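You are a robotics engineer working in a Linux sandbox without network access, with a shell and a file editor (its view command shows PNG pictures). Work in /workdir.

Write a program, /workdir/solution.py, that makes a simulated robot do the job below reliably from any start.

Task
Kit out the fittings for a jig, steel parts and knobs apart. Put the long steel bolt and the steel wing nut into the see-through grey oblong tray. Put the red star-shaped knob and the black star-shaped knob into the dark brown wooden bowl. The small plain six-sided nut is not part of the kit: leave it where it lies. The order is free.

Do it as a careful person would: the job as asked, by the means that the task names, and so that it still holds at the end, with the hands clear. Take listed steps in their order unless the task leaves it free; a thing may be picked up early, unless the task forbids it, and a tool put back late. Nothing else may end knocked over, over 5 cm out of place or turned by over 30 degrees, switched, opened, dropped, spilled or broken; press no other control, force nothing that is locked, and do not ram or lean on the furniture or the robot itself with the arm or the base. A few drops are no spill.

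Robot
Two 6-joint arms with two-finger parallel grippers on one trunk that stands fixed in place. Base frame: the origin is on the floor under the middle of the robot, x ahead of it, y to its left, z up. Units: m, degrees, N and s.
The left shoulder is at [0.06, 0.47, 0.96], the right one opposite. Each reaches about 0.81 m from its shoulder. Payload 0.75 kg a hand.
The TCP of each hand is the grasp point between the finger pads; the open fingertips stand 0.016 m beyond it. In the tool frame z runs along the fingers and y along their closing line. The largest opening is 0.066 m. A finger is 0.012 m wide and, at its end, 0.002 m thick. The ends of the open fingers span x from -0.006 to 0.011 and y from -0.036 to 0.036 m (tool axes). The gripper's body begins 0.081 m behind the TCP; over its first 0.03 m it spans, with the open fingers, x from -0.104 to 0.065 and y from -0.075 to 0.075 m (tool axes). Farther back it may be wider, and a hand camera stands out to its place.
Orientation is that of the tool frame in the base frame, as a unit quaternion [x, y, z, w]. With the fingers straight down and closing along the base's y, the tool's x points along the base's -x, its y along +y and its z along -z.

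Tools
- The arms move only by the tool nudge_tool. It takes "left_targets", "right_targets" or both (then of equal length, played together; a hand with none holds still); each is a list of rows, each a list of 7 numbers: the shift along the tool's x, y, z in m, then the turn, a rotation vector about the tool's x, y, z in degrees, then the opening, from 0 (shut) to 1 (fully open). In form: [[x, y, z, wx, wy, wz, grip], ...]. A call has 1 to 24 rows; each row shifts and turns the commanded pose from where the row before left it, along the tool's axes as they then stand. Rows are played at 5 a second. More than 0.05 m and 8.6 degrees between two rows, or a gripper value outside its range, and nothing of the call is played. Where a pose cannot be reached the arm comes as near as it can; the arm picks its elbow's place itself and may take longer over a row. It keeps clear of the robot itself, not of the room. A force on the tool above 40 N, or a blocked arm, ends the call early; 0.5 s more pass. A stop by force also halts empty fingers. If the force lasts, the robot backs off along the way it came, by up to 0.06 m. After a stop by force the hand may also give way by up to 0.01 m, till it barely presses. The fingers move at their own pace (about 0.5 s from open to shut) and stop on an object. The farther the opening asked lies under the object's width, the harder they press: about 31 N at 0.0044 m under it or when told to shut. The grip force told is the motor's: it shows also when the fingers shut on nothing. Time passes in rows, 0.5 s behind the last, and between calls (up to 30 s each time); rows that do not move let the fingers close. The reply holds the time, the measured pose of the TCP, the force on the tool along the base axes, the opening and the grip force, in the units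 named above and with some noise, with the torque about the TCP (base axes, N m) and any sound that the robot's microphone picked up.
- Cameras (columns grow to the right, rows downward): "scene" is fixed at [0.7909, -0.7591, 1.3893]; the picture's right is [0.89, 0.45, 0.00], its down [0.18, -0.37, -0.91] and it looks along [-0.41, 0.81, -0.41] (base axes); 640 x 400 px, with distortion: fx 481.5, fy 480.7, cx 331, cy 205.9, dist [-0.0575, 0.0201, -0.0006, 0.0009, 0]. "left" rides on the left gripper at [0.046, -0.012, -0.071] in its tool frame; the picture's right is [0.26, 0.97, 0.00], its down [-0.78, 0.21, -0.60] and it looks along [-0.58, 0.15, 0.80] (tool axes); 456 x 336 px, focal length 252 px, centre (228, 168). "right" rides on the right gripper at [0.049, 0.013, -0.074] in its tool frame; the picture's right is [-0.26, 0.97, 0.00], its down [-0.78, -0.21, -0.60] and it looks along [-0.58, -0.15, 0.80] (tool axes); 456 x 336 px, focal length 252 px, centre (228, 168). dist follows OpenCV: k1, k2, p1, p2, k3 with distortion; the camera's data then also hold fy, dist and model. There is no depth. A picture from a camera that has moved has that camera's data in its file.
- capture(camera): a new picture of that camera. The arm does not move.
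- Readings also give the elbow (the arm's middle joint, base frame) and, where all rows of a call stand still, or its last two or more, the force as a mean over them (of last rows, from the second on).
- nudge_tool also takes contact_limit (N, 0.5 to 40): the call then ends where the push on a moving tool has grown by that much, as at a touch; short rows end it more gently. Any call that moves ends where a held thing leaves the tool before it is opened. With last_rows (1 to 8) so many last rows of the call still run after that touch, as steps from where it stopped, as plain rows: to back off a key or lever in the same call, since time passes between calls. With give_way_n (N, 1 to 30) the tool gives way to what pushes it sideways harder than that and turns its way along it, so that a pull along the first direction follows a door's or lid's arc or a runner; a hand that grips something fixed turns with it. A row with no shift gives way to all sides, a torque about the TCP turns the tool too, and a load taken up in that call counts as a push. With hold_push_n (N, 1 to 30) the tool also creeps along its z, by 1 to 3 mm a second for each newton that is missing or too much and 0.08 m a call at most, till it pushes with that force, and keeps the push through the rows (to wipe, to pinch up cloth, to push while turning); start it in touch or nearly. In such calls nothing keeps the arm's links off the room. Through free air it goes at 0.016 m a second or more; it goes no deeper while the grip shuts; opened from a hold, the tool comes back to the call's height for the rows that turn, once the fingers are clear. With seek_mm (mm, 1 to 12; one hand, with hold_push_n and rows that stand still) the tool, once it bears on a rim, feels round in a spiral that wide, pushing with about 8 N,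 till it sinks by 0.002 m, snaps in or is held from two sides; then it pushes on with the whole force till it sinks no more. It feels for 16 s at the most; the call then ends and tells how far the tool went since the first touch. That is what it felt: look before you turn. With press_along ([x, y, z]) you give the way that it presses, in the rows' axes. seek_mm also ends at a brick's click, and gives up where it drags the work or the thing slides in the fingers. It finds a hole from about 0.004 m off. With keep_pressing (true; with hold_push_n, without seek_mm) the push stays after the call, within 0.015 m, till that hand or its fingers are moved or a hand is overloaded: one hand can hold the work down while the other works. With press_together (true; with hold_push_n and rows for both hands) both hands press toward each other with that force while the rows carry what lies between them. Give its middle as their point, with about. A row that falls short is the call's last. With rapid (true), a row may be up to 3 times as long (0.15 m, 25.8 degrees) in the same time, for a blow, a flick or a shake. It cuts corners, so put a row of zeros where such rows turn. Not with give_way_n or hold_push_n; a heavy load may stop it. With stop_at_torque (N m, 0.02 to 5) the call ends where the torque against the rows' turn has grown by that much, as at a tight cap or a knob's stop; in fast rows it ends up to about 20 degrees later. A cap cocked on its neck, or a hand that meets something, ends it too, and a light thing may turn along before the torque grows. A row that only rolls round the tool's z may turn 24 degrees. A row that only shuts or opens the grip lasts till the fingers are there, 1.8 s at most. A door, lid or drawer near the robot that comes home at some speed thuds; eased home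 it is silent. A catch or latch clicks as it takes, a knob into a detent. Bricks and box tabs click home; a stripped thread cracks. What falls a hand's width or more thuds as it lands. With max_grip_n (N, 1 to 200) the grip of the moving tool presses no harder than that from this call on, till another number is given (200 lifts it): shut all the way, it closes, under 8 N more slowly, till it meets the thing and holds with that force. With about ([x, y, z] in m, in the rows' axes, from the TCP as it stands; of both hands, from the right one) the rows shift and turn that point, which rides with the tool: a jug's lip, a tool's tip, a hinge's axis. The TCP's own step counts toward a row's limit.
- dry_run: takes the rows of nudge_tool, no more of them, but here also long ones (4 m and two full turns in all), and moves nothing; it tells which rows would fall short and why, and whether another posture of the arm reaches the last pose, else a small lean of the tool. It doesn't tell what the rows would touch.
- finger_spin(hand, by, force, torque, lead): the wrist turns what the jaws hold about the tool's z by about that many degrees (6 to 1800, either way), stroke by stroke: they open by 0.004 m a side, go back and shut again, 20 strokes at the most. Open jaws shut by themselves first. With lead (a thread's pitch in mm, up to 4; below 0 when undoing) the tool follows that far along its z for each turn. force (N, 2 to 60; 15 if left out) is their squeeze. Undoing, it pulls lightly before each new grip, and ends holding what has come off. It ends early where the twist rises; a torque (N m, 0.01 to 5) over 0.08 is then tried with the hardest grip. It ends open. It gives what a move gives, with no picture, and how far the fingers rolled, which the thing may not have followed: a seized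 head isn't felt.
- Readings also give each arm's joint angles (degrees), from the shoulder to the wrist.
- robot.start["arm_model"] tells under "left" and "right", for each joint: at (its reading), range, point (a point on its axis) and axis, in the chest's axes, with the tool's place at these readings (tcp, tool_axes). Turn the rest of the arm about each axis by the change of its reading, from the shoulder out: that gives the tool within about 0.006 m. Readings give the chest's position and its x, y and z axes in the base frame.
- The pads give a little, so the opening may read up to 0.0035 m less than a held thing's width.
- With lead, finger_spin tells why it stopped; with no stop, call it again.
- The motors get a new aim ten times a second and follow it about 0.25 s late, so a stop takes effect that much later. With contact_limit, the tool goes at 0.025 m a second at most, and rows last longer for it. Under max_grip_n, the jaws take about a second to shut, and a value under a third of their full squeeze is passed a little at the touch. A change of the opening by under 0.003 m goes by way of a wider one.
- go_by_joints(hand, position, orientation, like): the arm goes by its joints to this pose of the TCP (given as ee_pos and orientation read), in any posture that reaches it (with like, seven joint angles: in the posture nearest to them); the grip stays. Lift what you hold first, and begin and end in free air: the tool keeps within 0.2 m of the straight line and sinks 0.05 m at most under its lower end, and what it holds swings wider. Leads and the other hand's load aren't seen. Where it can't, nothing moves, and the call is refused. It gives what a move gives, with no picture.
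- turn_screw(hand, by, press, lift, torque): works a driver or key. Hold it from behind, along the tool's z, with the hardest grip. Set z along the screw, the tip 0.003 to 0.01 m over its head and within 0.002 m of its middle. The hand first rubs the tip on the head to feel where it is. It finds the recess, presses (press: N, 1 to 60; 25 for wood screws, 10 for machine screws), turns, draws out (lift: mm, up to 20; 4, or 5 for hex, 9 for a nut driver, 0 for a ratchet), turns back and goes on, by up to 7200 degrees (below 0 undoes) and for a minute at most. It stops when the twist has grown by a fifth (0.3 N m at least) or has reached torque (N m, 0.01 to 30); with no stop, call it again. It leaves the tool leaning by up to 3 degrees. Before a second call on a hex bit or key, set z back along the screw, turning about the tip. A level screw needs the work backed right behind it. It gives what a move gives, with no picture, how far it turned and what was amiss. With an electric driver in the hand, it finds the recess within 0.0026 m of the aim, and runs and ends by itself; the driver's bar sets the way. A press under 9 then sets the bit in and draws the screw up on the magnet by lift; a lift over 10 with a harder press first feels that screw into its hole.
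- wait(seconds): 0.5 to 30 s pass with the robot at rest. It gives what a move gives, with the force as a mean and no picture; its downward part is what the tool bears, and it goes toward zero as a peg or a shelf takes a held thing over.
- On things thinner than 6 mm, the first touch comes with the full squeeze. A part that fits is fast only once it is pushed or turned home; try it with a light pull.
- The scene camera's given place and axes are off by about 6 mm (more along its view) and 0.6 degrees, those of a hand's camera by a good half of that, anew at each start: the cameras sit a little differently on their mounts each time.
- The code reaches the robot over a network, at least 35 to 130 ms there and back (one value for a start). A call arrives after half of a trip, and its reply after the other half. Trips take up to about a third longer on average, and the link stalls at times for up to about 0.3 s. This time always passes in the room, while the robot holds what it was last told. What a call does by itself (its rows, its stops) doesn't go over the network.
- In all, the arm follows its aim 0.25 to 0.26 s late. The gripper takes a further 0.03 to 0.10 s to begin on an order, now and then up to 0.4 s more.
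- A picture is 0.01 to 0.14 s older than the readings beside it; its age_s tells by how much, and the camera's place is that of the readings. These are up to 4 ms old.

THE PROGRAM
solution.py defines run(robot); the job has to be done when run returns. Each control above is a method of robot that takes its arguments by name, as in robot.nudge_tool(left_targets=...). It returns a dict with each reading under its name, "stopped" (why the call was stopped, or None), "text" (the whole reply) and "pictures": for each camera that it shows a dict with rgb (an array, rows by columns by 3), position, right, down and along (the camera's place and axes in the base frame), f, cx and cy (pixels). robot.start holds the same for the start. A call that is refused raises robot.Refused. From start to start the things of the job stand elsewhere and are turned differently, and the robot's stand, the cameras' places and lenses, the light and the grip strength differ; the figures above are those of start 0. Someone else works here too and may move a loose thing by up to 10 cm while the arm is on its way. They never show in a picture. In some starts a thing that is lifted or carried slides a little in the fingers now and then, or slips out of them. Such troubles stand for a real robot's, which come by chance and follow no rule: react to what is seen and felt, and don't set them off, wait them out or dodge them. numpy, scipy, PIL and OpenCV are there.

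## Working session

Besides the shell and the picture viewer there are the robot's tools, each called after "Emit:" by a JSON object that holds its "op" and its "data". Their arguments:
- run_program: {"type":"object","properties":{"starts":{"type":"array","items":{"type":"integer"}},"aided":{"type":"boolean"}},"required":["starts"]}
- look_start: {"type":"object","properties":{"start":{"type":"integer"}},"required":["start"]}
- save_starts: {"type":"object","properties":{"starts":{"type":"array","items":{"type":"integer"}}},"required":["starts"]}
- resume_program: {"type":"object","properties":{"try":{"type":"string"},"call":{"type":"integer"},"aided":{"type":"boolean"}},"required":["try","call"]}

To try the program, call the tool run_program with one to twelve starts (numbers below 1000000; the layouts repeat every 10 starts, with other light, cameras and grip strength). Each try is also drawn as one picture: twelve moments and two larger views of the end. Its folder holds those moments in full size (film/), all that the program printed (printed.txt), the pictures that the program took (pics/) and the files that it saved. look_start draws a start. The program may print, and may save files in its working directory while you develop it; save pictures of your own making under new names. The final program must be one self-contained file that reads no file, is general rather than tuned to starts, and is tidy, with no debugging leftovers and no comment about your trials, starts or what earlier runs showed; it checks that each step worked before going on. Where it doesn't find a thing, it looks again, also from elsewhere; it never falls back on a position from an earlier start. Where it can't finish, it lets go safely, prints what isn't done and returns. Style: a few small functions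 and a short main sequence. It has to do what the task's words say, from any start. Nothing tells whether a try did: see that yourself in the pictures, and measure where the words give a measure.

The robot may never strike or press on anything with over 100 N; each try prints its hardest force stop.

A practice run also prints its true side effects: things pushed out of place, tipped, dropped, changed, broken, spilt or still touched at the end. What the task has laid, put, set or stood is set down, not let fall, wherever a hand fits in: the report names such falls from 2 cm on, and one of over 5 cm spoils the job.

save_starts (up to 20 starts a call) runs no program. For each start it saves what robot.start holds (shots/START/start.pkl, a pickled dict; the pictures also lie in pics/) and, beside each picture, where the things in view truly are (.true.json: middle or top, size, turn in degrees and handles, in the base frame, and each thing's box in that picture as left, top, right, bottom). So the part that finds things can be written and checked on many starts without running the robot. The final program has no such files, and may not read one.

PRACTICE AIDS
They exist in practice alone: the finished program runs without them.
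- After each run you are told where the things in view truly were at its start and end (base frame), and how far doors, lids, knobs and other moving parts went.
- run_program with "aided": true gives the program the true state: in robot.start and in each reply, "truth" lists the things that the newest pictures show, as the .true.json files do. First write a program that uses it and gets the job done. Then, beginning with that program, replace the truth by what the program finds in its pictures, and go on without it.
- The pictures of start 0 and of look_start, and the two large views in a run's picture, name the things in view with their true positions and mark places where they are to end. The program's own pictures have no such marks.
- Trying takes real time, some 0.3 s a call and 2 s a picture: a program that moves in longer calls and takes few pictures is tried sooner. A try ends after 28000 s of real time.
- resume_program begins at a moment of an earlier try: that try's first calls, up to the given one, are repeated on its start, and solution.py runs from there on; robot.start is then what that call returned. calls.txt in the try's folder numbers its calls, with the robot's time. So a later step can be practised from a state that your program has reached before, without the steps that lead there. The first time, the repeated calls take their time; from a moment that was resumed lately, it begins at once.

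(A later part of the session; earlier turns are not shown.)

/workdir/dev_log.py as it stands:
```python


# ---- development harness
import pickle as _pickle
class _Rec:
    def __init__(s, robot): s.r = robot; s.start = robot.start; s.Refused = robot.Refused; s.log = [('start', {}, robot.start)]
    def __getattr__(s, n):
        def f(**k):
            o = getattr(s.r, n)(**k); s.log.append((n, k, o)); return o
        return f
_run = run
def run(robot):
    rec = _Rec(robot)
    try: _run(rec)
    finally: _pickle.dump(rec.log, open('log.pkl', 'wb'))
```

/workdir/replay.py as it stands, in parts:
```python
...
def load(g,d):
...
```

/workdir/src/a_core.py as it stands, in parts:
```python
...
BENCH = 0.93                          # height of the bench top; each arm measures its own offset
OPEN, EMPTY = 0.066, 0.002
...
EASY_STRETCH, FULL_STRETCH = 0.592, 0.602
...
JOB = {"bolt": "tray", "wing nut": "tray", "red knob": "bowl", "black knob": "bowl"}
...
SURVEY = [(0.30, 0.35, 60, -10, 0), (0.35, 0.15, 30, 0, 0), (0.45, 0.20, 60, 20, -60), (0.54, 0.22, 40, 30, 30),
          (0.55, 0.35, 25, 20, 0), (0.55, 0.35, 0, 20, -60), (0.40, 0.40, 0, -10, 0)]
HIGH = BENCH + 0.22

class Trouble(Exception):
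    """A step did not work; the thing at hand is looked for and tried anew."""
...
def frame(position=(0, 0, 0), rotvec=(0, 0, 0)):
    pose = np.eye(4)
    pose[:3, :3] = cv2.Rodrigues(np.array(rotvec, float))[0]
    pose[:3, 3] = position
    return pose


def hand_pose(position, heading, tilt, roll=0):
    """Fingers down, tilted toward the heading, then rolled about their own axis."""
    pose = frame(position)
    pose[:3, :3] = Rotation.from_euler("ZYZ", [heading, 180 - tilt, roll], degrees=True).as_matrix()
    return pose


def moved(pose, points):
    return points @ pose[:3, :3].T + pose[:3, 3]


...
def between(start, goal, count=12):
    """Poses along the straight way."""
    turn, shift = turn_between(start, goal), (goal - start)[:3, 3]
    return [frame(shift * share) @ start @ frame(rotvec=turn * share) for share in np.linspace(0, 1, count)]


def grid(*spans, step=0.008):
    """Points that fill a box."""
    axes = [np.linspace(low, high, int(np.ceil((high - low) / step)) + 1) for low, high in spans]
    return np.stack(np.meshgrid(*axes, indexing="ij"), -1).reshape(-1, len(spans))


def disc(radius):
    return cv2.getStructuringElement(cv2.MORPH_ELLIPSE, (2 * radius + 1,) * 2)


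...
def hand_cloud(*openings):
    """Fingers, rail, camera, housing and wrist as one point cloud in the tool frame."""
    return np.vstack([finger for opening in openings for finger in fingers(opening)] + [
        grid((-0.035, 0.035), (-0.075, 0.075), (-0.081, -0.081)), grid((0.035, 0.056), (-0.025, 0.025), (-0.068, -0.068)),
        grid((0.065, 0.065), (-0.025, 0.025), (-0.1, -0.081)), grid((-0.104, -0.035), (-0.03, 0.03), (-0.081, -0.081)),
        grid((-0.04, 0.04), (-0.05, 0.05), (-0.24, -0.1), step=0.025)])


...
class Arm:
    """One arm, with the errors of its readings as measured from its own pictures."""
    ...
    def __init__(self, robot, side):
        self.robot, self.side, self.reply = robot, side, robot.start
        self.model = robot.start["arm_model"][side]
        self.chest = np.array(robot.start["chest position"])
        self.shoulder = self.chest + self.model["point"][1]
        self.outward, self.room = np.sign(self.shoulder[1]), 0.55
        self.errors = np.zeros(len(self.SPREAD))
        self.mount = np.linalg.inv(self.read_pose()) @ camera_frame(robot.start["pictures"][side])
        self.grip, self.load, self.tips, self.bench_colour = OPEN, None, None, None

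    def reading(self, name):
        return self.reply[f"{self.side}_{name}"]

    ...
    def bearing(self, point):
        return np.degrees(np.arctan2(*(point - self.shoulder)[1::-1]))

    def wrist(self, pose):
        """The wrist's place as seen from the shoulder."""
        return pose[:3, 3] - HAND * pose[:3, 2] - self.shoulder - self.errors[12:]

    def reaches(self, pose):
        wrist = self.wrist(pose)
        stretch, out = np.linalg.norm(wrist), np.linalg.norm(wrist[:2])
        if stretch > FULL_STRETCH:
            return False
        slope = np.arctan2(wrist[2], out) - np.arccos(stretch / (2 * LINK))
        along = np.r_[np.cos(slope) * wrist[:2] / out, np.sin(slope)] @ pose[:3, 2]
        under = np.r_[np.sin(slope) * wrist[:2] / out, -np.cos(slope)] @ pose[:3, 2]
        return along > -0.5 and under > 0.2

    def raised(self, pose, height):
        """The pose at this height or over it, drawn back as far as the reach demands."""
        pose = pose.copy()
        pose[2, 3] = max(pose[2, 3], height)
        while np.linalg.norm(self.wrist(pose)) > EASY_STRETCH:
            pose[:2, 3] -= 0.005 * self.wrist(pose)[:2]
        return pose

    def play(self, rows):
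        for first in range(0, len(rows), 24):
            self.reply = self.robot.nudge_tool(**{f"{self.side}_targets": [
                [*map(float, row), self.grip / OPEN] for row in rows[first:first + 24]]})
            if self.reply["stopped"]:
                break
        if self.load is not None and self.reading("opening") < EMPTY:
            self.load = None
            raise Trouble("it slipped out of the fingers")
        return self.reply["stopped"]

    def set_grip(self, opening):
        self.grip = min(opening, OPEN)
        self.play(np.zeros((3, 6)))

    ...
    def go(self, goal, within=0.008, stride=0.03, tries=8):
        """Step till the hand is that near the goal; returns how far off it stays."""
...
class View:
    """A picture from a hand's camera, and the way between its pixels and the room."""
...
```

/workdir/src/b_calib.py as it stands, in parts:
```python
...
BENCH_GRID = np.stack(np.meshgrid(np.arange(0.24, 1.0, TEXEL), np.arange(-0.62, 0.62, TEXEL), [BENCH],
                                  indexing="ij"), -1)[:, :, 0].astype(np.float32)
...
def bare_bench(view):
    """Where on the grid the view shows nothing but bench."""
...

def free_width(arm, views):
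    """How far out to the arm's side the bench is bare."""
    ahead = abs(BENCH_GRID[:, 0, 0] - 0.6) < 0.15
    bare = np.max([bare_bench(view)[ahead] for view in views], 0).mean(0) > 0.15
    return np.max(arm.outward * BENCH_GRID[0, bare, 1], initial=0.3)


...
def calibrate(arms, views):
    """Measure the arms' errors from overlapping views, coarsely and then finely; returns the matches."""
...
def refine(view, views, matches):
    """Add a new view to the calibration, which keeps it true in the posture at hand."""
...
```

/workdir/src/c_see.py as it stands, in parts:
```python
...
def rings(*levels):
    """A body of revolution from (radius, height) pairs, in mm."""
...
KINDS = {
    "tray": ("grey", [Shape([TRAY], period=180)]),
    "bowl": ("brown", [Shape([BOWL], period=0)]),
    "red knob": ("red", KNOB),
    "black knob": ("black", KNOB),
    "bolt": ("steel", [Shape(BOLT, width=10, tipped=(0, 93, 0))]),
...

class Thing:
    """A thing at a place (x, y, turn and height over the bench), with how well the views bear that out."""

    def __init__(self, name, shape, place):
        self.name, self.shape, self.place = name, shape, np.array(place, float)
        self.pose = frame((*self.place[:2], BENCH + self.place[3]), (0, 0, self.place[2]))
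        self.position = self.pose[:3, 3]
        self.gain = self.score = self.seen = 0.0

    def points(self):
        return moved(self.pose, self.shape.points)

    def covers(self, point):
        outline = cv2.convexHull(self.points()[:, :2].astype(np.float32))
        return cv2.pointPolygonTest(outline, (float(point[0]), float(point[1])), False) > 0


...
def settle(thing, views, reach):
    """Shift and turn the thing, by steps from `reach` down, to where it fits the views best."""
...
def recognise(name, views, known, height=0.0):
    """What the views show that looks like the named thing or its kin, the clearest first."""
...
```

```bash
cd /workdir; python3 - <<'E'
b=open('src/b_calib.py').read()
b=b.replace('''def free_width(arm, views):
    """How far out to the arm's side the bench is bare."""
    ahead = abs(BENCH_GRID[:, 0, 0] - 0.6) < 0.15
    bare = np.max([bare_bench(view)[ahead] for view in views], 0).mean(0) > 0.15
    return np.max(arm.outward * BENCH_GRID[0, bare, 1], initial=0.3)
''','''def extent(views):
    """Where the bare bench ends: at the front, to the right and to the left."""
    bare, xs, ys = np.max([bare_bench(view) for view in views], 0), BENCH_GRID[:, 0, 0], BENCH_GRID[0, :, 1]
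    xs, ys = xs[bare[:, abs(ys) < 0.3].mean(1) > 0.4], ys[bare[abs(xs - 0.6) < 0.15].mean(0) > 0.15]
    return xs.min(initial=0.45), ys.min(initial=-0.3), ys.max(initial=0.3)
''')
b+='''

def survey(arm):
    """Views of the arm's half of the bench, taken clear of what the first of them show at its side."""
    views = []
    for ahead, out, heading, tilt, roll in SURVEY:
        if len(views) >= 3:
            out = min(out, max(arm.outward * np.array(extent(views)[1:])) - 0.08)
        arm.go(hand_pose((ahead, arm.outward * out, HIGH), -arm.outward * heading, tilt, -arm.outward * roll), 0.03)
        views.append(View(arm))
        arm.bench_colour = np.median(np.vstack([view.log[view.on_bench] for view in views]), 0)
    arm.go(hand_pose((0.3, arm.outward * 0.3, HIGH), 0, 0), 0.03)
    return views
'''
open('src/b_calib.py','w').write(b)
a=open('src/a_core.py').read()
a=a.replace("self.outward, self.room = np.sign(self.shoulder[1]), 0.55","self.outward = np.sign(self.shoulder[1])")
a=a.replace('''    def play(self, rows):''','''    def look_pose(self, spot, distance, swing=0, least_tilt=0):
        """The steepest pose in easy reach that shows the spot just clear of the fingertips."""
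        sight = moved(self.mount, distance * np.array([0, -0.33, 0.94]))
        poses = [hand_pose(spot, self.bearing(spot) + swing, tilt) @ frame(-sight) for tilt in range(least_tilt, 55, 5)]
        return next((pose for pose in poses if self.reaches(pose, EASY_STRETCH)), self.raised(poses[-1], 0))

    def play(self, rows):''')
a=a.replace("def reaches(self, pose):","def reaches(self, pose, limit=FULL_STRETCH):").replace("if stretch > FULL_STRETCH:","if stretch > limit:")
open('src/a_core.py','w').write(a)
c=open('src/c_see.py').read()
c=c.replace('''class Thing:''','''# For each container: the height of its floor, and where in it things may be set down.
ROOM = {"tray": (0.002, grid((-0.054, 0.054), (-0.012, 0.012), (0, 0), step=0.018)), "bowl": (0.01, rings((24, 0)))}


class Thing:''')
open('src/c_see.py','w').write(c)
E
cat > src/d_bench.py <<'E'


# ---------------------------------------------------------------- the bench

def cells(points):
    return tuple(np.clip((points[:, :2] + [0, 0.75]) / CELL, 0, 599).astype(int).T)


def clearance(relief, poses, cloud):
    """The least height of the cloud over the relief, in any of the poses."""
    points = np.vstack([moved(pose, cloud) for pose in poses])
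    return np.min(points[:, 2] - relief[cells(points)])


class Bench:
    """The arms, and what their cameras have shown of the bench and the things on it."""

    def __init__(self, arms):
        self.arms, self.things = arms, {}
        self.views = [view for arm in arms for view in survey(arm)]
        self.matches = calibrate(arms, self.views)
        self.front, self.right, self.left = extent(self.views)
        DEBUG(f"extent {self.front:.3f} {self.right:.3f} {self.left:.3f}")
        for name in KINDS:
            if name not in self.things:
                self.notice(name, self.views)

    def look(self, arm):
        view = View(arm)
        refine(view, self.views, self.matches)
        return view

    def is_placed(self, name):
        thing, container = self.things.get(name), self.things.get(JOB.get(name))
        return bool(thing and container and container.covers(thing.position))

    def notice(self, name, views):
        """Note the thing, and its kin that are not known yet, if the views show them clearly."""
        steel = KINDS[name][0] == "steel"
        for thing in recognise(name, views, list(self.things.values()) if steel else []):
            x, y, _ = thing.position
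            DEBUG(f"  cand {thing.name} {KINDS[thing.name][1].index(thing.shape)} {np.round(thing.place, 3)} {thing.score:.2f}/{thing.seen:.1f}") if thing.score > .3 else 0
            if (thing.score * min(thing.seen, 1) > (0.5 if steel else 0.4)
                    and x > self.front + 0.015 and self.right + 0.02 < y < self.left - 0.02):
                self.things.setdefault(thing.name, thing)
        return name in self.things

    def notice_inside(self, name, views):
        """The same for a thing that may lie in its container."""
        container = self.things.get(JOB.get(name))
        if container:
            others = [thing for thing in self.things.values() if thing is not container]
            for thing in recognise(name, views, others, ROOM[container.name][0]):
                DEBUG(f"  inside {thing.name} {KINDS[thing.name][1].index(thing.shape)} {np.round(thing.place, 3)} {thing.score:.2f}/{thing.seen:.1f}") if thing.score > .2 else 0
                if thing.name == name and thing.score * min(thing.seen, 1) > 0.4 and container.covers(thing.position):
                    self.things.setdefault(name, thing)
        return name in self.things

    def search(self, name, last=None):
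        """Look for a thing with the free hands: around where it last was, and then all over the bench."""
        self.things.pop(name, None)
        arms = [arm for arm in self.arms if arm.load is None]
        spots = [np.array([x, y, BENCH]) for y in (-0.3, -0.1, 0.1, 0.3) for x in (0.45, 0.7)]
        looks = [(spot, 0.33, 0) for spot in spots]
        if last is not None:
            looks.sort(key=lambda look: np.linalg.norm(look[0] - last))
            looks[:0] = [(last, 0.3, 0), (last, 0.3, 40), (last, 0.3, -40)]
        views = []
        for spot, distance, swing in looks:
            arm = min(arms, key=lambda arm: np.linalg.norm(spot - arm.shoulder))
            self.make_way(arm, spot)
            self.travel(arm, arm.look_pose(spot, distance, swing))
            views.append(self.look(arm))
            if self.notice(name, views[-3:]) or self.notice_inside(name, views[-3:]):
                return
        raise Trouble(f"the {name} is nowhere to be seen")

    def follow(self, name, view):
        """Fit a thing anew to the view; returns how far it has shifted, or None if it is gone."""
        before = self.things[name]
        thing = settle(before, [view], before.shape.radius / 10)
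        DEBUG(f"  follow {name} {np.round((thing.place - before.place) * [1000, 1000, 57.3, 0], 1)} {thing.score:.2f}/{thing.seen:.1f}")
        if thing.score < 0.35 or thing.seen < 0.3:
            return None
        self.things[name] = thing
        return thing.position - before.position

    def relief(self, without=None):
        """Heights that the hand must keep above: the things with a margin, and whatever stands at the sides."""
        relief = np.full((600, 600), BENCH, np.float32)
        for name, thing in self.things.items():
            if name != without:
                np.maximum.at(relief, cells(thing.points()), thing.points()[:, 2])
        (front, _), (right, left) = cells(np.array([[self.front + 0.03, self.right], [0, self.left]]))
        relief[front:, :right] = relief[front:, left:] = HIGH - 0.02
        return cv2.dilate(relief, disc(3))

    def travel(self, arm, goal):
        """Up as far as the things on the way demand, over, and down to the goal."""
        start, relief, cloud = arm.pose(), self.relief(), hand_cloud(arm.reading("opening"))
        cloud = cloud if arm.load is None else np.vstack([cloud, arm.load])
        for height in np.arange(BENCH, HIGH, 0.01):
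            way = [arm.raised(start, height), arm.raised(goal, height)]
            if clearance(relief, between(*way, 25), cloud) > 0.02:
                break
        for pose in way + [goal]:
            if not np.allclose(pose, arm.pose(), atol=0.008):
                arm.go(pose, stride=0.03 if arm.load is None else 0.02)

    def make_way(self, arm, spot):
        """Take the other arm, if it is free, back to where it overlooks the spot; returns that arm."""
        other = self.arms[arm is self.arms[0]]
        if other.load is None:
            self.travel(other, other.look_pose(spot, 0.47, least_tilt=30))
        return other
E
cat > src/e_job.py <<'E'


# ---------------------------------------------------------------- planning

def strain(arm, pose, swing):
    """How awkward a pose is for the arm."""
    return (swing / 60) ** 2 + (max(0, np.linalg.norm(arm.wrist(pose)) - 0.575) / 0.012) ** 2


def plan_grasp(bench, arm, thing):
    """The handiest pose and opening to grip the thing, with a clear way in and out; None if there is none."""
    grip, relief, options = moved(thing.pose, thing.shape.grip), bench.relief(without=thing.name), []
    for swing in range(-90, 91, 5):
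        heading = arm.bearing(grip) + swing
        askew = abs((heading - np.degrees(thing.place[2]) + 90) % 180 - 90) if thing.shape.period else 0
        for tilt in range(0, 59, 2):
            pose = hand_pose(grip, heading, tilt) @ frame((-0.003, 0, -0.008))
            pose[2, 3] += max(0, BENCH + 0.002 - moved(pose, np.array([0.009, 0, 0.016]))[2])
            cost = strain(arm, pose, swing) + (askew / 15) ** 2 + ((tilt - 10) / 25) ** 2
            if askew < 60 and arm.reaches(pose):
                options += [(cost, pose, OPEN), (cost + 2, pose, thing.shape.width + 0.025)]
    for cost, pose, opening in sorted(options, key=lambda option: option[0]):
        way = between(pose, pose @ frame((0, 0, -HOVER)), 8) + between(pose, arm.raised(pose, pose[2, 3] + 0.07), 5)
        if all(map(arm.reaches, way)) and clearance(relief, way, hand_cloud(opening, opening / 2)) > 0:
            DEBUG(f" grasp {thing.name} cost {cost:.1f} tilt {np.degrees(np.arccos(-pose[2, 2])):.0f} heading {np.degrees(np.arctan2(-pose[0, 1], pose[1, 1])):.0f} yaw {np.degrees(thing.place[2]):.0f} open {opening}")
            return pose, opening
    return None


def plan_release(bench, arm, container):
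    """The pose in which the load rests lowest in the container, and the one over the rim that leads to it."""
    relief, held, options = bench.relief(), arm.pose(), []
    hand = hand_cloud(arm.reading("opening") + RELEASE)
    for spot in moved(container.pose, ROOM[container.name][1]):
        for swing in range(-60, 61, 15):
            for tilt in range(0, 59, 4):
                pose = hand_pose(spot, arm.bearing(spot) + swing, tilt)
                pose[:2, 3] += (spot - moved(pose, arm.load.mean(0)))[:2]
                pose[2, 3] -= min(clearance(relief, [pose], arm.load), clearance(relief, [pose], hand) - 0.002)
                tipping = np.degrees(np.arccos(-held[2, 2])) - tilt
                if arm.reaches(pose):
                    options.append((moved(pose, arm.load.mean(0))[2] / 0.002 + (tipping / 25) ** 2
                                    + strain(arm, pose, swing), pose))
    for cost, pose in sorted(options, key=lambda option: option[0]):
        above = arm.raised(pose, pose[2, 3] + container.points()[:, 2].max() + 0.02 - moved(pose, arm.load)[:, 2].min())
        if clearance(relief, between(pose, above), np.vstack([hand, arm.load])) > -0.002:
            DEBUG(f" release cost {cost - 465:.1f} tilt {np.degrees(np.arccos(-pose[2, 2])):.0f} load {np.round(moved(pose, arm.load.mean(0)), 3)} bottom {moved(pose, arm.load)[:, 2].min() - BENCH:.3f}")
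            return pose, above
    raise Trouble(f"there is no way into the {container.name}")


# ---------------------------------------------------------------- the job

def choose_arm(bench, name):
    ends = [bench.things[name].position, bench.things[JOB[name]].position]
    for arm in sorted(bench.arms, key=lambda arm: np.linalg.norm(ends - arm.shoulder, axis=1).max()):
        if plan_grasp(bench, arm, bench.things[name]):
            return arm
    raise Trouble("neither hand can get at it")


def pick(bench, arm, name):
    """Close in on the thing, looking at each stage, and grip it."""
    pose, opening = plan_grasp(bench, arm, bench.things[name])
    arm.set_grip(opening)
    bench.travel(arm, pose @ frame((0, 0, -HOVER)))
    for back in (0.04, 0.012, 0, None):
        shift = bench.follow(name, bench.look(arm))
        if shift is None or np.linalg.norm(shift) > 0.012:
            raise Trouble("it is not where it was")
        pose = frame(shift) @ pose
        if back is not None:
            arm.go(pose @ frame((0, 0, -back)), 0.0015 if back < 0.02 else 0.004, 0.012, 6)
    thing, hold = bench.things[name], np.linalg.inv(arm.pose())
    arm.set_grip(0)
    DEBUG(f" gripped {name} {arm.reading('opening')} {arm.reading('grasp_force')} at {np.round(moved(hold @ thing.pose, thing.shape.grip) * 1000, 1)}")
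    if not max(EMPTY, thing.shape.width - 0.007) < arm.reading("opening") < thing.shape.width + 0.008:
        raise Trouble("the grip missed it")
    arm.load = moved(hold, bench.things.pop(name).points())


def place(bench, arm, watcher, name):
    """Carry the load into its container while the other hand's camera watches that, and let go."""
    container = JOB[name]
    for _ in range(4):
        pose, above = plan_release(bench, arm, bench.things[container])
        bench.travel(arm, above)
        shift = bench.follow(container, View(watcher))
        if shift is not None and np.linalg.norm(shift) < 0.008:
            break
        bench.search(container, bench.things[container].position)
        bench.make_way(arm, bench.things[container].position)
    arm.go(above @ frame(), 0.003, 0.012, 3)
    arm.go(between(pose, above, 5)[1], 0.003, 0.012, 3)
    arm.go(pose, 0.002, 0.012, 3)
    View(arm), View(watcher)
    arm.load = None
    arm.set_grip(arm.reading("opening") + RELEASE)
    arm.go(above, stride=0.012)
    arm.set_grip(OPEN)
    bench.travel(arm, arm.look_pose(pose[:3, 3] * [1, 1, 0] + [0, 0, BENCH], 0.22))
    if not bench.notice_inside(name, [bench.look(arm)]):
        raise Trouble(f"it is not seen in the {container}")


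def kit(bench, name):
    """Bring one thing into its container, looking for it anew after any trouble."""
    for attempt in range(6):
        last = bench.things[name].position if name in bench.things else None
        try:
            for missing in (JOB[name], name):
                if missing not in bench.things:
                    bench.search(missing)
            if bench.is_placed(name):
                return
            arm = choose_arm(bench, name)
            watcher = bench.make_way(arm, bench.things[JOB[name]].position)
            pick(bench, arm, name)
            last = None
            place(bench, arm, watcher, name)
        except Trouble as trouble:
            print(f"{name}: {trouble}")
            if last is None:
                last = arm.pose()[:3, 3] * [1, 1, 0] + [0, 0, BENCH]
            arm.load = None
            arm.set_grip(OPEN)
            bench.search(name, last)


def run(robot):
    bench = Bench([Arm(robot, "right"), Arm(robot, "left")])
    for name in JOB:
        kit(bench, name)
    for arm in bench.arms:
        bench.travel(arm, hand_pose((0.3, arm.outward * 0.3, HIGH), 0, 0))
    print("Not done:", [name for name in JOB if not bench.is_placed(name)])
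E
sed -i 's/^HIGH = BENCH + 0.22/HIGH, HOVER, RELEASE, CELL = BENCH + 0.22, 0.09, 0.018, 0.0025/' src/a_core.py
cat >> dev_log.py <<'E'
def DEBUG(text): print(text)
E
sed -i 's/^def DEBUG.*//' dev_log.py
cat >> dev_log.py <<'E'
_REC = []
_init = _Rec.__init__
def _init2(s, robot): _init(s, robot); _REC.append(s)
_Rec.__init__ = _init2
def DEBUG(text):
    t = next((o['time'] for n, k, o in _REC[-1].log[::-1] if 'time' in o), 0)
    print(f'[{len(_REC[-1].log) - 1} {t:.0f}s]', text)
E
cat > build.sh <<'E'
cat src/*.py dev_log.py > solution.py; python3 -c "import solution"
E
sh build.sh; wc -l solution.py
```

```text
850 solution.py
```

Emit:
{"op": "run_program", "data": {"starts": [20]}}

```text
start 20: the program ran to its end; ended at 282 s after 189 calls; force stops 0; side effects: none; picture: runs/006_start20/film.png
truly, at the start (base frame, m): bolt middle [0.497, -0.342, 0.939], turned -45.0 degrees; clear parts tray middle [0.593, -0.165, 0.947], turned -107.0 degrees; wing nut middle [0.574, -0.279, 0.94], turned 99.0 degrees; star knob middle [0.459, 0.195, 0.95], turned -117.0 degrees; turned walnut bowl middle [0.522, 0.053, 0.957], turned -168.0 degrees; star knob middle [0.733, 0.203, 0.95], turned 113.0 degrees
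truly, at the end (base frame, m): bolt middle [0.553, -0.16, 0.942], turned 31.0 degrees; clear parts tray middle [0.593, -0.165, 0.947], turned -107.0 degrees; wing nut middle [0.59, -0.175, 0.943], turned 60.0 degrees; star knob middle [0.536, 0.049, 0.956], turned -105.0 degrees; turned walnut bowl middle [0.522, 0.053, 0.957], turned -168.0 degrees; star knob middle [0.499, 0.042, 0.964], turned 101.0 degrees
truly, parts that move: narrow chest top drawer slides from 0 (shut) to 420 (open) mm: 0 at the start, 0 to 0 on the way, 0 at the end
 turn 0.4 D 0.573 F [-6.2, 1.7, -1.7] open 0.0659 
[159 240s]   follow black knob [ 1.7 -0.6  0.   0. ] 0.82/1.0
[160 242s]    go left err [-0.1  0.4 14.6] turn 1.5 D 0.582 F [-28.2, 8.8, -3.9] open 0.0659 
[161 243s]    go left err [0.2 0.3 0.1] turn 0.1 D 0.582 F [-28.9, 9.6, -3.3] open 0.0659 
[162 243s]   follow black knob [0.6 1.2 0.  0. ] 0.73/1.0
[163 245s]  gripped black knob 0.0066 21.8 at [3.  0.9 8.2]
[163 245s]  release cost 18.8 tilt 48 load [0.493 0.044 0.967] bottom 0.024
[164 248s]    go left err [  2.7   1.6 -35.2] turn 2.8 D 0.591 F [0.9, 0.2, -8.1] open 0.0066 
[165 249s]    go left err [0.6 1.4 0.1] turn 0.4 D 0.591 F [15.3, -5.9, -2.9] open 0.0066 
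[166 253s]    go left err [-3.  -0.5  1.9] turn 1.9 D 0.513 F [17.8, -14.3, 1.6] open 0.0066 
[167 254s]    go left err [-2.3 -1.4  1.9] turn 0.6 D 0.513 F [16.1, -12.6, 2.2] open 0.0066 
[168 254s]   follow bowl [ 0.  -1.4  0.   0. ] 0.70/1.0
[169 255s]    go left err [ 0.1  0.1 -0.5] turn 0.3 D 0.513 F [17.0, -12.1, 2.1] open 0.0066 
[170 257s]    go left err [-3.2 -0.2 17.7] turn 1.7 D 0.498 F [6.3, -3.7, 4.4] open 0.0066 
[171 258s]    go left err [-0.6  0.4  6.2] turn 0.9 D 0.498 F [2.1, -0.3, 5.7] open 0.0066 
[172 259s]    go left err [-0.3  1.6 -3.8] turn 0.8 D 0.498 F [-14.9, 11.4, -3.0] open 0.0066 
[173 260s]    go left err [ 0.6 -1.3  3.7] turn 0.4 D 0.494 F [1.8, -1.0, 6.2] open 0.0066 
[174 261s]    go left err [ 1.3 -0.3  0.2] turn 0.6 D 0.494 F [5.3, -2.8, 7.1] open 0.0066 
[178 265s]    go left err [  3.3   1.3 -27.4] turn 2.9 D 0.513 F [1.0, -0.4, -8.1] open 0.0247 
[179 266s]    go left err [-0.8 -0.6 -1.3] turn 0.5 D 0.513 F [4.7, -2.9, -6.6] open 0.0247 
[181 270s]    go left err [ 4.2  8.4 28. ] turn 6.2 D 0.584 F [-17.1, 18.0, -13.0] open 0.0657 
[182 271s]    go left err [-0.8 -1.1 -0.6] turn 0.7 D 0.584 F [-19.8, 17.4, -11.8] open 0.0657 
[183 272s]    go left err [-0.7 -0.3 -0.5] turn 0.4 D 0.584 F [-19.8, 18.2, -10.0] open 0.0657 
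[184 272s]   inside black knob 0 [0.506 0.046 0.    0.01 ] 0.87/1.0
[185 276s]    go right err [4.2 1.4 4.3] turn 1.7 D 0.486 F [11.8, 8.8, 10.1] open 0.0661 
[186 277s]    go right err [-0.4 -1.8 -0.2] turn 0.7 D 0.486 F [12.9, 6.7, 11.4] open 0.0661 
[187 280s]    go left err [ 9.7  2.3 -4.7] turn 2.3 D 0.490 F [10.3, -7.0, 7.8] open 0.0657 
[188 281s]    go left err [-1.8  2.3 -1.2] turn 1.0 D 0.490 F [0.0, 1.1, -6.6] open 0.0657 
[189 282s]    go left err [-2.   0.5  1.8] turn 0.3 D 0.490 F [-3.4, 2.4, -9.1] open 0.0657 
Not done: []
```

```bash
cd /workdir; cat runs/006_start20/printed.txt | cut -c1-170 | head -220
```

```text
[1 2s]    go right err [ 2.2  1.9 -2.8] turn 0.5 D 0.488 F [10.6, 8.2, 11.3] open 0.0662 
[3 5s]    go right err [-3.9 -4.8  4.7] turn 0.6 D 0.582 F [-15.2, -18.0, -17.7] open 0.0662 
[5 8s]    go right err [ 0.3  3.  -6.7] turn 0.9 D 0.560 F [-4.3, -1.6, -3.6] open 0.0662 
[7 12s]    go right err [-2.3 -0.3  5.8] turn 0.7 D 0.574 F [-18.3, -8.1, -11.8] open 0.0662 
[9 15s]    go right err [ 0.5  0.3 -0.8] turn 0.6 D 0.578 F [-21.1, -4.1, -15.0] open 0.0662 
[11 17s]    go right err [ 3.4 -2.1 -1.9] turn 0.4 D 0.579 F [13.9, 3.2, 11.4] open 0.0662 
[13 20s]    go right err [ 4.8  1.1 -5. ] turn 1.0 D 0.543 F [17.3, 4.1, 9.8] open 0.0662 
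[15 22s]    go right err [-3.2  1.2  2.9] turn 0.4 D 0.488 F [12.3, 7.1, 10.5] open 0.0662 
[16 25s]    go left err [ 1.7 -0.5 -2.9] turn 0.9 D 0.488 F [11.8, -7.6, 9.6] open 0.0662 
[18 27s]    go left err [-3.3  4.2  6.8] turn 1.1 D 0.582 F [-13.2, 16.2, -15.6] open 0.0662 
[20 31s]    go left err [ 0.8 -2.7 -8.5] turn 1.3 D 0.560 F [-9.0, 3.7, -9.8] open 0.0662 
[22 35s]    go left err [-2.8  0.7  9.6] turn 1.2 D 0.574 F [-19.5, 8.6, -13.3] open 0.0662 
[24 37s]    go left err [ 0.8 -0.9 -0.4] turn 0.5 D 0.578 F [-16.4, 3.3, -11.7] open 0.0662 
[26 39s]    go left err [ 1.9  2.4 -0.9] turn 0.4 D 0.579 F [9.2, -2.6, 9.0] open 0.0662 
[28 43s]    go left err [ 5.5 -2.3 -8.3] turn 0.8 D 0.543 F [18.2, -4.6, 8.8] open 0.0662 
[30 45s]    go left err [-2.3 -1.9  1.2] turn 0.4 D 0.489 F [11.9, -7.1, 8.9] open 0.0662 
[30 45s] extent 0.330 -0.536 0.587
[30 45s]   cand tray 0 [ 0.591 -0.16  -0.263  0.   ] 0.97/1.7
[30 45s]   cand tray 0 [ 0.59  -0.159  2.855  0.   ] 0.95/1.4
[30 45s]   cand tray 0 [ 0.275 -0.033  1.585  0.   ] 0.64/0.4
[30 45s]   cand tray 0 [ 0.275 -0.03   1.584  0.   ] 0.64/0.4
[30 45s]   cand tray 0 [ 0.273 -0.234  1.565  0.   ] 0.64/0.2
[30 45s]   cand tray 0 [0.275 0.104 1.589 0.   ] 0.54/0.2
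[30 45s]   cand bowl 0 [0.517 0.06  0.    0.   ] 0.91/2.6
[30 45s]   cand bowl 0 [0.517 0.06  0.    0.   ] 0.91/2.6
[30 45s]   cand red knob 0 [0.455 0.204 0.    0.   ] 0.81/2.6
[30 45s]   cand black knob 0 [0.729 0.208 0.    0.   ] 0.73/2.8
[30 45s]   cand nut 0 [ 0.737 -0.062  0.     0.   ] 0.81/3.0
[30 45s]   cand bolt 0 [ 0.491 -0.334  5.485  0.   ] 0.68/2.6
[30 45s]   cand bolt 0 [ 0.491 -0.332  5.51   0.   ] 0.66/2.0
[30 45s]   cand wing nut 0 [ 0.572 -0.274  1.771  0.   ] 0.65/2.6
[30 45s]  grasp bolt cost 1.0 tilt 10 heading -42 yaw 314 open 0.066
[31 71s]    go left err [-4.5  0.9  5.2] turn 2.7 D 0.580 F [-12.9, 17.0, -14.7] open 0.0662 
[32 72s]    go left err [  3.3  -9.3 -17.8] turn 1.9 D 0.580 F [14.9, -20.1, 14.1] open 0.0662 
[33 73s]    go left err [ 0.3 -1.1  2.1] turn 0.5 D 0.580 F [14.7, -19.0, 12.2] open 0.0662 
[33 73s]  grasp bolt cost 1.0 tilt 10 heading -42 yaw 314 open 0.066
[35 77s]    go right err [-1.7  1.   2.2] turn 1.4 D 0.508 F [-16.3, -7.7, -6.8] open 0.0662 
[36 78s]    go right err [ 3.5  1.4 -0.1] turn 0.4 D 0.508 F [7.5, 4.7, 6.6] open 0.0662 
[37 78s]   follow bolt [2.2 0.  1.4 0. ] 0.70/1.0
[38 81s]    go right err [-0.3 -0.8  4.6] turn 0.9 D 0.488 F [2.9, 1.5, 7.8] open 0.0662 
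[39 82s]    go right err [-0.4 -0.2 -0.7] turn 0.3 D 0.488 F [-4.8, -1.3, 1.8] open 0.0662 
[40 82s]   follow bolt [ 0.9  0.  -0.7  0. ] 0.66/1.0
[41 84s]    go right err [0.3 0.2 1.9] turn 0.3 D 0.478 F [3.5, 2.7, 6.6] open 0.0662 
[42 86s]    go right err [ 0.4 -0.6 -1.9] turn 0.5 D 0.478 F [-3.5, -0.3, 2.9] open 0.0662 
[43 87s]    go right err [ 0.2 -0.6 -2.5] turn 0.5 D 0.478 F [6.2, 3.6, 5.4] open 0.0662 
[44 88s]    go right err [ 0.4 -0.3 -3.5] turn 0.3 D 0.478 F [9.7, 5.3, 4.2] open 0.0662 
[45 89s]    go right err [-0.  -0.4 -5.1] turn 0.4 D 0.478 F [15.4, 5.1, 3.6] open 0.0662 
[46 90s]    go right err [-2.1 -1.3 -4.9] turn 0.9 D 0.478 F [-0.6, -0.5, -7.0] open 0.0662 
[47 90s]   follow bolt [ 5.3 -5.3 -1.4  0. ] 0.66/1.0
[48 92s]    go right err [-0.3  1.8  8.1] turn 1.2 D 0.477 F [-2.1, 0.6, -1.0] open 0.0662 
[49 93s]    go right err [0.2 0.6 6.5] turn 0.9 D 0.477 F [-4.8, -1.3, 2.1] open 0.0662 
[50 94s]    go right err [ 0.4 -0.6 -0.5] turn 0.1 D 0.477 F [-10.1, -3.1, -1.5] open 0.0662 
[51 94s]   follow bolt [-0.4  0.9  1.4  0. ] 0.68/1.0
[52 97s]  gripped bolt 0.0085 22.3 at [4.9 0.3 9.6]
[52 97s]  release cost 5.6 tilt 12 load [ 0.557 -0.151  0.941] bottom 0.002
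[53 100s]    go right err [  0.2   0.  -18.7] turn 2.2 D 0.504 F [-1.7, -0.7, -9.3] open 0.0084 
[54 101s]    go right err [ 0.8 -0.1 -0.3] turn 0.3 D 0.504 F [-1.5, -0.3, -9.6] open 0.0084 
[55 105s]    go right err [-0.5 -3.1 20.9] turn 3.3 D 0.590 F [-25.7, -17.2, -12.0] open 0.0084 
[56 106s]    go right err [-0.6  1.   0.3] turn 0.5 D 0.590 F [-26.3, -18.0, -11.3] open 0.0084 
[57 106s]   follow tray [ 1.3  0.  -0.7  0. ] 0.92/1.0
[58 107s]    go right err [0.2 0.7 3.2] turn 0.5 D 0.591 F [-2.1, -2.4, 3.2] open 0.0084 
[59 108s]    go right err [ 0.8 -0.1 -3. ] turn 0.4 D 0.591 F [-1.7, -1.2, 2.1] open 0.0084 
[60 109s]    go right err [ 1.   0.2 -9.7] turn 0.8 D 0.591 F [20.7, 13.3, 7.0] open 0.0084 
[61 111s]    go right err [ -0.3   0.4 -10.1] turn 1.2 D 0.579 F [28.7, 20.0, 5.8] open 0.0085 
[62 112s]    go right err [-0.2  0.3 -0.2] turn 0.1 D 0.579 F [28.9, 19.2, 5.4] open 0.0085 
[63 113s]    go right err [0.2 0.6 3.5] turn 0.4 D 0.576 F [24.0, 15.3, 3.9] open 0.0085 
[64 114s]    go right err [-1.1 -0.6  1.5] turn 0.2 D 0.576 F [-6.5, -4.3, -6.2] open 0.0085 
[68 118s]    go right err [-0.5 -0.4  9. ] turn 0.8 D 0.591 F [-21.4, -13.6, -11.2] open 0.0266 
[69 119s]    go right err [-0.5  0.8  5.8] turn 0.8 D 0.591 F [10.4, 7.0, 8.0] open 0.0266 
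[71 122s]    go right err [  4.    0.4 -16.3] turn 2.0 D 0.568 F [25.1, 16.1, 8.4] open 0.0657 
[72 123s]    go right err [-0.2 -1.   0.5] turn 0.3 D 0.568 F [24.7, 15.5, 10.3] open 0.0657 
[73 123s]   inside nut 0 [ 0.532 -0.166  0.     0.002] 0.55/1.0
[73 123s]   inside wing nut 1 [ 0.713 -0.127 -0.176  0.002] 0.47/1.0
[73 123s]   inside bolt 0 [ 0.546 -0.157  0.562  0.002] 0.46/1.0
[73 123s]   inside wing nut 0 [ 0.531 -0.077  0.723  0.002] 0.46/0.9
[73 123s]   inside bolt 0 [ 6.660e-01 -2.220e-01  3.093e+00  2.000e-03] 0.64/0.2
[73 123s]   inside wing nut 1 [ 5.480e-01 -6.500e-02  2.094e+00  2.000e-03] 0.48/0.2
[73 123s]   inside wing nut 1 [ 7.170e-01 -1.970e-01  2.294e+00  2.000e-03] 0.65/0.1
[73 123s]  grasp wing nut cost 1.7 tilt 10 heading 96 yaw 101 open 0.066
[73 123s]  grasp wing nut cost 1.7 tilt 10 heading 96 yaw 101 open 0.066
[75 130s]    go right err [-2.7  0.6 16.4] turn 4.3 D 0.591 F [-28.0, -7.9, -12.5] open 0.0657 
[76 131s]    go right err [ 1.2 -2.3 -0.2] turn 0.6 D 0.591 F [-29.9, -8.5, -13.4] open 0.0657 
[77 132s]    go right err [ 0.3 -0.1  0.2] turn 0.3 D 0.601 F [-27.5, -8.4, -10.4] open 0.0657 
[78 132s]   follow wing nut [1.  0.  1.4 0. ] 0.76/1.0
[79 136s]    go right err [  0.8   1.2 -19.1] turn 2.3 D 0.582 F [34.3, 9.7, 6.1] open 0.0657 
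[80 137s]    go right err [-0.8  0.8 -3.4] turn 0.4 D 0.582 F [10.5, 3.4, -3.2] open 0.0657 
[81 137s]   follow wing nut [0.  0.  1.4 0. ] 0.74/1.0
[82 140s]    go right err [ 2.2 -1.5  3.3] turn 0.5 D 0.573 F [31.1, 9.9, 6.0] open 0.0657 
[83 141s]    go right err [-0.   0.8  0.8] turn 0.5 D 0.573 F [30.1, 9.5, 4.7] open 0.0657 
[84 141s]   follow wing nut [ 1.  -0.5  4.3  0. ] 0.75/1.0
[85 142s]    go right err [-0.6 -0.   5.8] turn 0.6 D 0.570 F [24.4, 7.5, 5.2] open 0.0657 
[86 143s]    go right err [-0.3  0.2  5.4] turn 0.7 D 0.570 F [17.8, 4.6, 5.7] open 0.0657 
[87 144s]    go right err [-1.4 -0.   5.5] turn 0.6 D 0.570 F [-25.8, -9.2, -6.9] open 0.0657 
[88 145s]    go right err [-1.   1.   0.7] turn 0.3 D 0.570 F [-23.0, -7.2, -4.5] open 0.0657 
[89 146s]    go right err [ 0.3  0.8 -0.7] turn 0.3 D 0.570 F [-27.8, -8.3, -6.2] open 0.0657 
[90 146s]   follow wing nut [0.5 1.  1.4 0. ] 0.74/1.0
[91 148s]  gripped wing nut 0.0117 22.1 at [ 3.6 -0.2 12.1]
[91 148s]  release cost 6.4 tilt 20 load [ 0.589 -0.172  0.942] bottom 0.002
[92 151s]    go right err [ 0.6 -0.3 -0.2] turn 0.4 D 0.592 F [-31.5, -9.4, -11.5] open 0.0117 
[93 154s]    go right err [ 1.6 -2.  -2.8] turn 1.9 D 0.590 F [12.6, 5.6, 6.9] open 0.0117 
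[94 155s]    go right err [  1.1   0.5 -18.1] turn 1.9 D 0.591 F [34.5, 15.9, 7.7] open 0.0117 
[95 156s]    go right err [-1.1 -0.3 -4.7] turn 0.6 D 0.591 F [-2.7, -1.9, -8.7] open 0.0117 
[96 156s]   follow tray [ 0.  -1.3 -1.1  0. ] 0.94/1.0
[97 157s]    go right err [-0.4 -0.1  2.4] turn 0.6 D 0.591 F [0.5, 0.4, -6.0] open 0.0117 
[98 158s]    go right err [1.3 0.8 3.1] turn 0.6 D 0.578 F [30.2, 15.0, 5.7] open 0.0117 
[99 160s]    go right err [ 0.6 -0.4  1.4] turn 0.4 D 0.578 F [13.3, 6.4, -1.5] open 0.0117 
[100 161s]    go right err [-0.2  0.2  2. ] turn 0.4 D 0.575 F [25.4, 10.9, 3.6] open 0.0117 
[101 162s]    go right err [-0.9  1.2  2.3] turn 0.4 D 0.575 F [9.7, 6.2, -0.3] open 0.0117 
[102 163s]    go right err [-2.   0.5  4.5] turn 0.3 D 0.575 F [-18.5, -8.8, -7.2] open 0.0117 
[106 166s]    go right err [-1.   0.4  8.7] turn 1.2 D 0.591 F [-18.6, -8.1, -5.9] open 0.03 
[107 167s]    go right err [ 0.7 -1.3  1.8] turn 0.4 D 0.591 F [-21.7, -10.7, -6.8] open 0.03 
[109 170s]    go right err [  3.2   1.4 -22.9] turn 3.3 D 0.583 F [9.5, 4.1, -2.2] open 0.0661 
[110 172s]    go right err [-0.3 -0.6  2.7] turn 0.3 D 0.583 F [27.7, 15.5, 12.0] open 0.0661 
[111 172s]   inside wing nut 1 [ 0.707 -0.125 -0.05   0.002] 0.48/1.0
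[111 172s]   inside wing nut 0 [ 0.587 -0.169  0.998  0.002] 0.47/1.0
[111 172s]   inside wing nut 0 [ 0.527 -0.074  1.247  0.002] 0.41/1.0
[111 172s]   inside wing nut 0 [ 0.61  -0.079  1.347  0.002] 0.55/0.2
[111 172s]   inside bolt 0 [ 5.97e-01 -5.10e-02  4.09e+00  2.00e-03] 0.56/0.1
[111 172s]  grasp red knob cost 0.0 tilt 10 heading -34 yaw 0 open 0.066
[112 177s]    go right err [-6.   1.6 -1.5] turn 1.5 D 0.543 F [1.7, 0.4, -8.0] open 0.0661 
[113 178s]    go right err [-1.9 -0.5  1.4] turn 0.3 D 0.543 F [-3.3, -1.6, -8.9] open 0.0661 
[113 178s]  grasp red knob cost 0.0 tilt 10 heading -34 yaw 0 open 0.066
[115 182s]    go left err [-0.7 -0.3  3.6] turn 0.6 D 0.520 F [4.3, -5.8, 4.6] open 0.0662 
[116 183s]    go left err [-1.   1.   1.5] turn 0.3 D 0.520 F [2.3, -2.8, 3.3] open 0.0662 
[117 183s]   follow red knob [ 0.6 -1.2  0.   0. ] 0.84/1.0
[118 186s]    go left err [-0.8  1.4  3.6] turn 0.7 D 0.502 F [1.3, -0.7, 6.0] open 0.0662 
[119 186s]   follow red knob [0. 0. 0. 0.] 0.86/1.0
[120 189s]    go left err [0.2 0.1 0.9] turn 0.6 D 0.494 F [1.6, -0.6, 6.8] open 0.0662 
[121 189s]   follow red knob [-0.6  0.   0.   0. ] 0.85/1.0
[122 192s]    go left err [-0.3 -0.8  0.2] turn 0.3 D 0.491 F [2.6, -0.6, 6.3] open 0.0662 
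[123 192s]   follow red knob [1.1 0.  0.  0. ] 0.83/1.0
[124 195s]  gripped red knob 0.0064 22.3 at [2.2 1.4 8.4]
[124 195s]  release cost 15.1 tilt 32 load [0.54  0.052 0.959] bottom 0.009
[125 198s]    go left err [  0.6   1.2 -15. ] turn 2.2 D 0.532 F [-5.1, 3.4, -9.2] open 0.0064 
[126 199s]    go left err [ 1.9 -0.7 -7. ] turn 1.1 D 0.532 F [1.7, -2.3, -5.1] open 0.0064 
[127 201s]    go left err [-4.8 -1.7 23.7] turn 3.4 D 0.591 F [-18.8, 17.3, -8.0] open 0.0064 
[128 203s]    go left err [-0.4 -1.4  2.8] turn 0.6 D 0.591 F [-5.2, 3.2, 0.4] open 0.0064 
[129 204s]    go left err [ 0.8 -0.3  0.2] turn 0.3 D 0.589 F [-12.5, 11.3, -4.0] open 0.0064 
[130 204s]   follow bowl [-2.7 -5.   0.   0. ] 0.88/1.0
[131 205s]    go left err [ 0.7 -0.7 -6.2] turn 0.5 D 0.589 F [8.5, -9.1, 7.3] open 0.0064 
[132 206s]    go left err [ 0.3 -0.3 -6.3] turn 0.8 D 0.589 F [0.7, -1.3, -0.5] open 0.0064 
[133 207s]    go left err [ 0.8 -0.3 -7.3] turn 0.7 D 0.589 F [20.4, -18.2, 8.5] open 0.0064 
[134 209s]    go left err [-0.4 -1.4 -6.7] turn 1.2 D 0.569 F [23.1, -21.9, 3.4] open 0.0064 
[135 210s]    go left err [1.3 0.1 0.2] turn 0.3 D 0.569 F [21.7, -21.1, 3.9] open 0.0064 
[136 211s]    go left err [-0.  -0.2  0.9] turn 0.4 D 0.564 F [21.7, -19.5, 3.2] open 0.0064 
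[140 215s]    go left err [-1.8  5.1 23.6] turn 2.7 D 0.589 F [-20.8, 19.5, -11.2] open 0.0246 
[141 216s]    go left err [ 0.2 -0.4  0.3] turn 0.3 D 0.589 F [-20.1, 20.7, -9.6] open 0.0246 
[143 219s]    go left err [  4.   -3.5 -22.1] turn 3.2 D 0.577 F [22.5, -20.0, 6.3] open 0.0659 
[144 220s]    go left err [-1.  2.  0.] turn 0.4 D 0.577 F [23.3, -19.0, 10.6] open 0.0659 
[145 220s]   inside red knob 0 [0.531 0.057 0.    0.01 ] 0.91/1.0
[145 220s]  grasp black knob cost 2.7 tilt 50 heading -21 yaw 0 open 0.066
[145 220s]  grasp black knob cost 2.7 tilt 50 heading -21 yaw 0 open 0.066
[147 226s]    go left err [-6.9 -7.8 23.4] turn 4.2 D 0.531 F [-0.7, 0.0, 4.8] open 0.0659 
[148 227s]    go left err [ 1.   1.1 -0.1] turn 0.2 D 0.531 F [-1.9, 1.0, 4.3] open 0.0659 
[149 227s]   follow black knob [-1.1 -0.6  0.   0. ] 0.84/1.0
[150 231s]    go left err [-0.1  1.  -4.3] turn 0.0 D 0.557 F [-22.2, 7.4, -3.5] open 0.0659 
[151 232s]    go left err [-0.3  0.4 -1.9] turn 0.1 D 0.557 F [-21.5, 7.5, -3.2] open 0.0659 
[152 232s]   follow black knob [0.6 0.  0.  0. ] 0.85/1.0
[153 235s]    go left err [ 0.8 -0.3  1.7] turn 0.3 D 0.573 F [-25.6, 10.5, -3.6] open 0.0659 
[154 236s]    go left err [ 0.9 -0.4  1.3] turn 0.3 D 0.573 F [-13.7, 5.6, 1.1] open 0.0659 
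[155 237s]    go left err [-0.4 -1.4 -4.8] turn 0.3 D 0.573 F [10.1, -4.2, 4.9] open 0.0659 
[156 238s]    go left err [-0.6  0.4 -5.6] turn 0.6 D 0.573 F [-17.0, 7.0, -4.2] open 0.0659 
[157 239s]    go left err [-0.1 -1.5 -2.3] turn 0.4 D 0.573 F [3.2, -2.6, 0.5] open 0.0659 
[158 240s]    go left err [ 0.   0.1 -2.9] turn 0.4 D 0.573 F [-6.2, 1.7, -1.7] open 0.0659 
[159 240s]   follow black knob [ 1.7 -0.6  0.   0. ] 0.82/1.0
[160 242s]    go left err [-0.1  0.4 14.6] turn 1.5 D 0.582 F [-28.2, 8.8, -3.9] open 0.0659 
[161 243s]    go left err [0.2 0.3 0.1] turn 0.1 D 0.582 F [-28.9, 9.6, -3.3] open 0.0659 
[162 243s]   follow black knob [0.6 1.2 0.  0. ] 0.73/1.0
[163 245s]  gripped black knob 0.0066 21.8 at [3.  0.9 8.2]
[163 245s]  release cost 18.8 tilt 48 load [0.493 0.044 0.967] bottom 0.024
[164 248s]    go left err [  2.7   1.6 -35.2] turn 2.8 D 0.591 F [0.9, 0.2, -8.1] open 0.0066 
[165 249s]    go left err [0.6 1.4 0.1] turn 0.4 D 0.591 F [15.3, -5.9, -2.9] open 0.0066 
[166 253s]    go left err [-3.  -0.5  1.9] turn 1.9 D 0.513 F [17.8, -14.3, 1.6] open 0.0066 
[167 254s]    go left err [-2.3 -1.4  1.9] turn 0.6 D 0.513 F [16.1, -12.6, 2.2] open 0.0066 
[168 254s]   follow bowl [ 0.  -1.4  0.   0. ] 0.70/1.0
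[169 255s]    go left err [ 0.1  0.1 -0.5] turn 0.3 D 0.513 F [17.0, -12.1, 2.1] open 0.0066 
[170 257s]    go left err [-3.2 -0.2 17.7] turn 1.7 D 0.498 F [6.3, -3.7, 4.4] open 0.0066 
[171 258s]    go left err [-0.6  0.4  6.2] turn 0.9 D 0.498 F [2.1, -0.3, 5.7] open 0.0066 
[172 259s]    go left err [-0.3  1.6 -3.8] turn 0.8 D 0.498 F [-14.9, 11.4, -3.0] open 0.0066 
[173 260s]    go left err [ 0.6 -1.3  3.7] turn 0.4 D 0.494 F [1.8, -1.0, 6.2] open 0.0066 
[174 261s]    go left err [ 1.3 -0.3  0.2] turn 0.6 D 0.494 F [5.3, -2.8, 7.1] open 0.0066 
[178 265s]    go left err [  3.3   1.3 -27.4] turn 2.9 D 0.513 F [1.0, -0.4, -8.1] open 0.0247 
[179 266s]    go left err [-0.8 -0.6 -1.3] turn 0.5 D 0.513 F [4.7, -2.9, -6.6] open 0.0247 
[181 270s]    go left err [ 4.2  8.4 28. ] turn 6.2 D 0.584 F [-17.1, 18.0, -13.0] open 0.0657 
[182 271s]    go left err [-0.8 -1.1 -0.6] turn 0.7 D 0.584 F [-19.8, 17.4, -11.8] open 0.0657 
[183 272s]    go left err [-0.7 -0.3 -0.5] turn 0.4 D 0.584 F [-19.8, 18.2, -10.0] open 0.0657 
[184 272s]   inside black knob 0 [0.506 0.046 0.    0.01 ] 0.87/1.0
[185 276s]    go right err [4.2 1.4 4.3] turn 1.7 D 0.486 F [11.8, 8.8, 10.1] open 0.0661 
[186 277s]    go right err [-0.4 -1.8 -0.2] turn 0.7 D 0.486 F [12.9, 6.7, 11.4] open 0.0661 
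[187 280s]    go left err [ 9.7  2.3 -4.7] turn 2.3 D 0.490 F [10.3, -7.0, 7.8] open 0.0657 
[188 281s]    go left err [-1.8  2.3 -1.2] turn 1.0 D 0.490 F [0.0, 1.1, -6.6] open 0.0657 
[189 282s]    go left err [-2.   0.5  1.8] turn 0.3 D 0.490 F [-3.4, 2.4, -9.1] open 0.0657 
Not done: []
```

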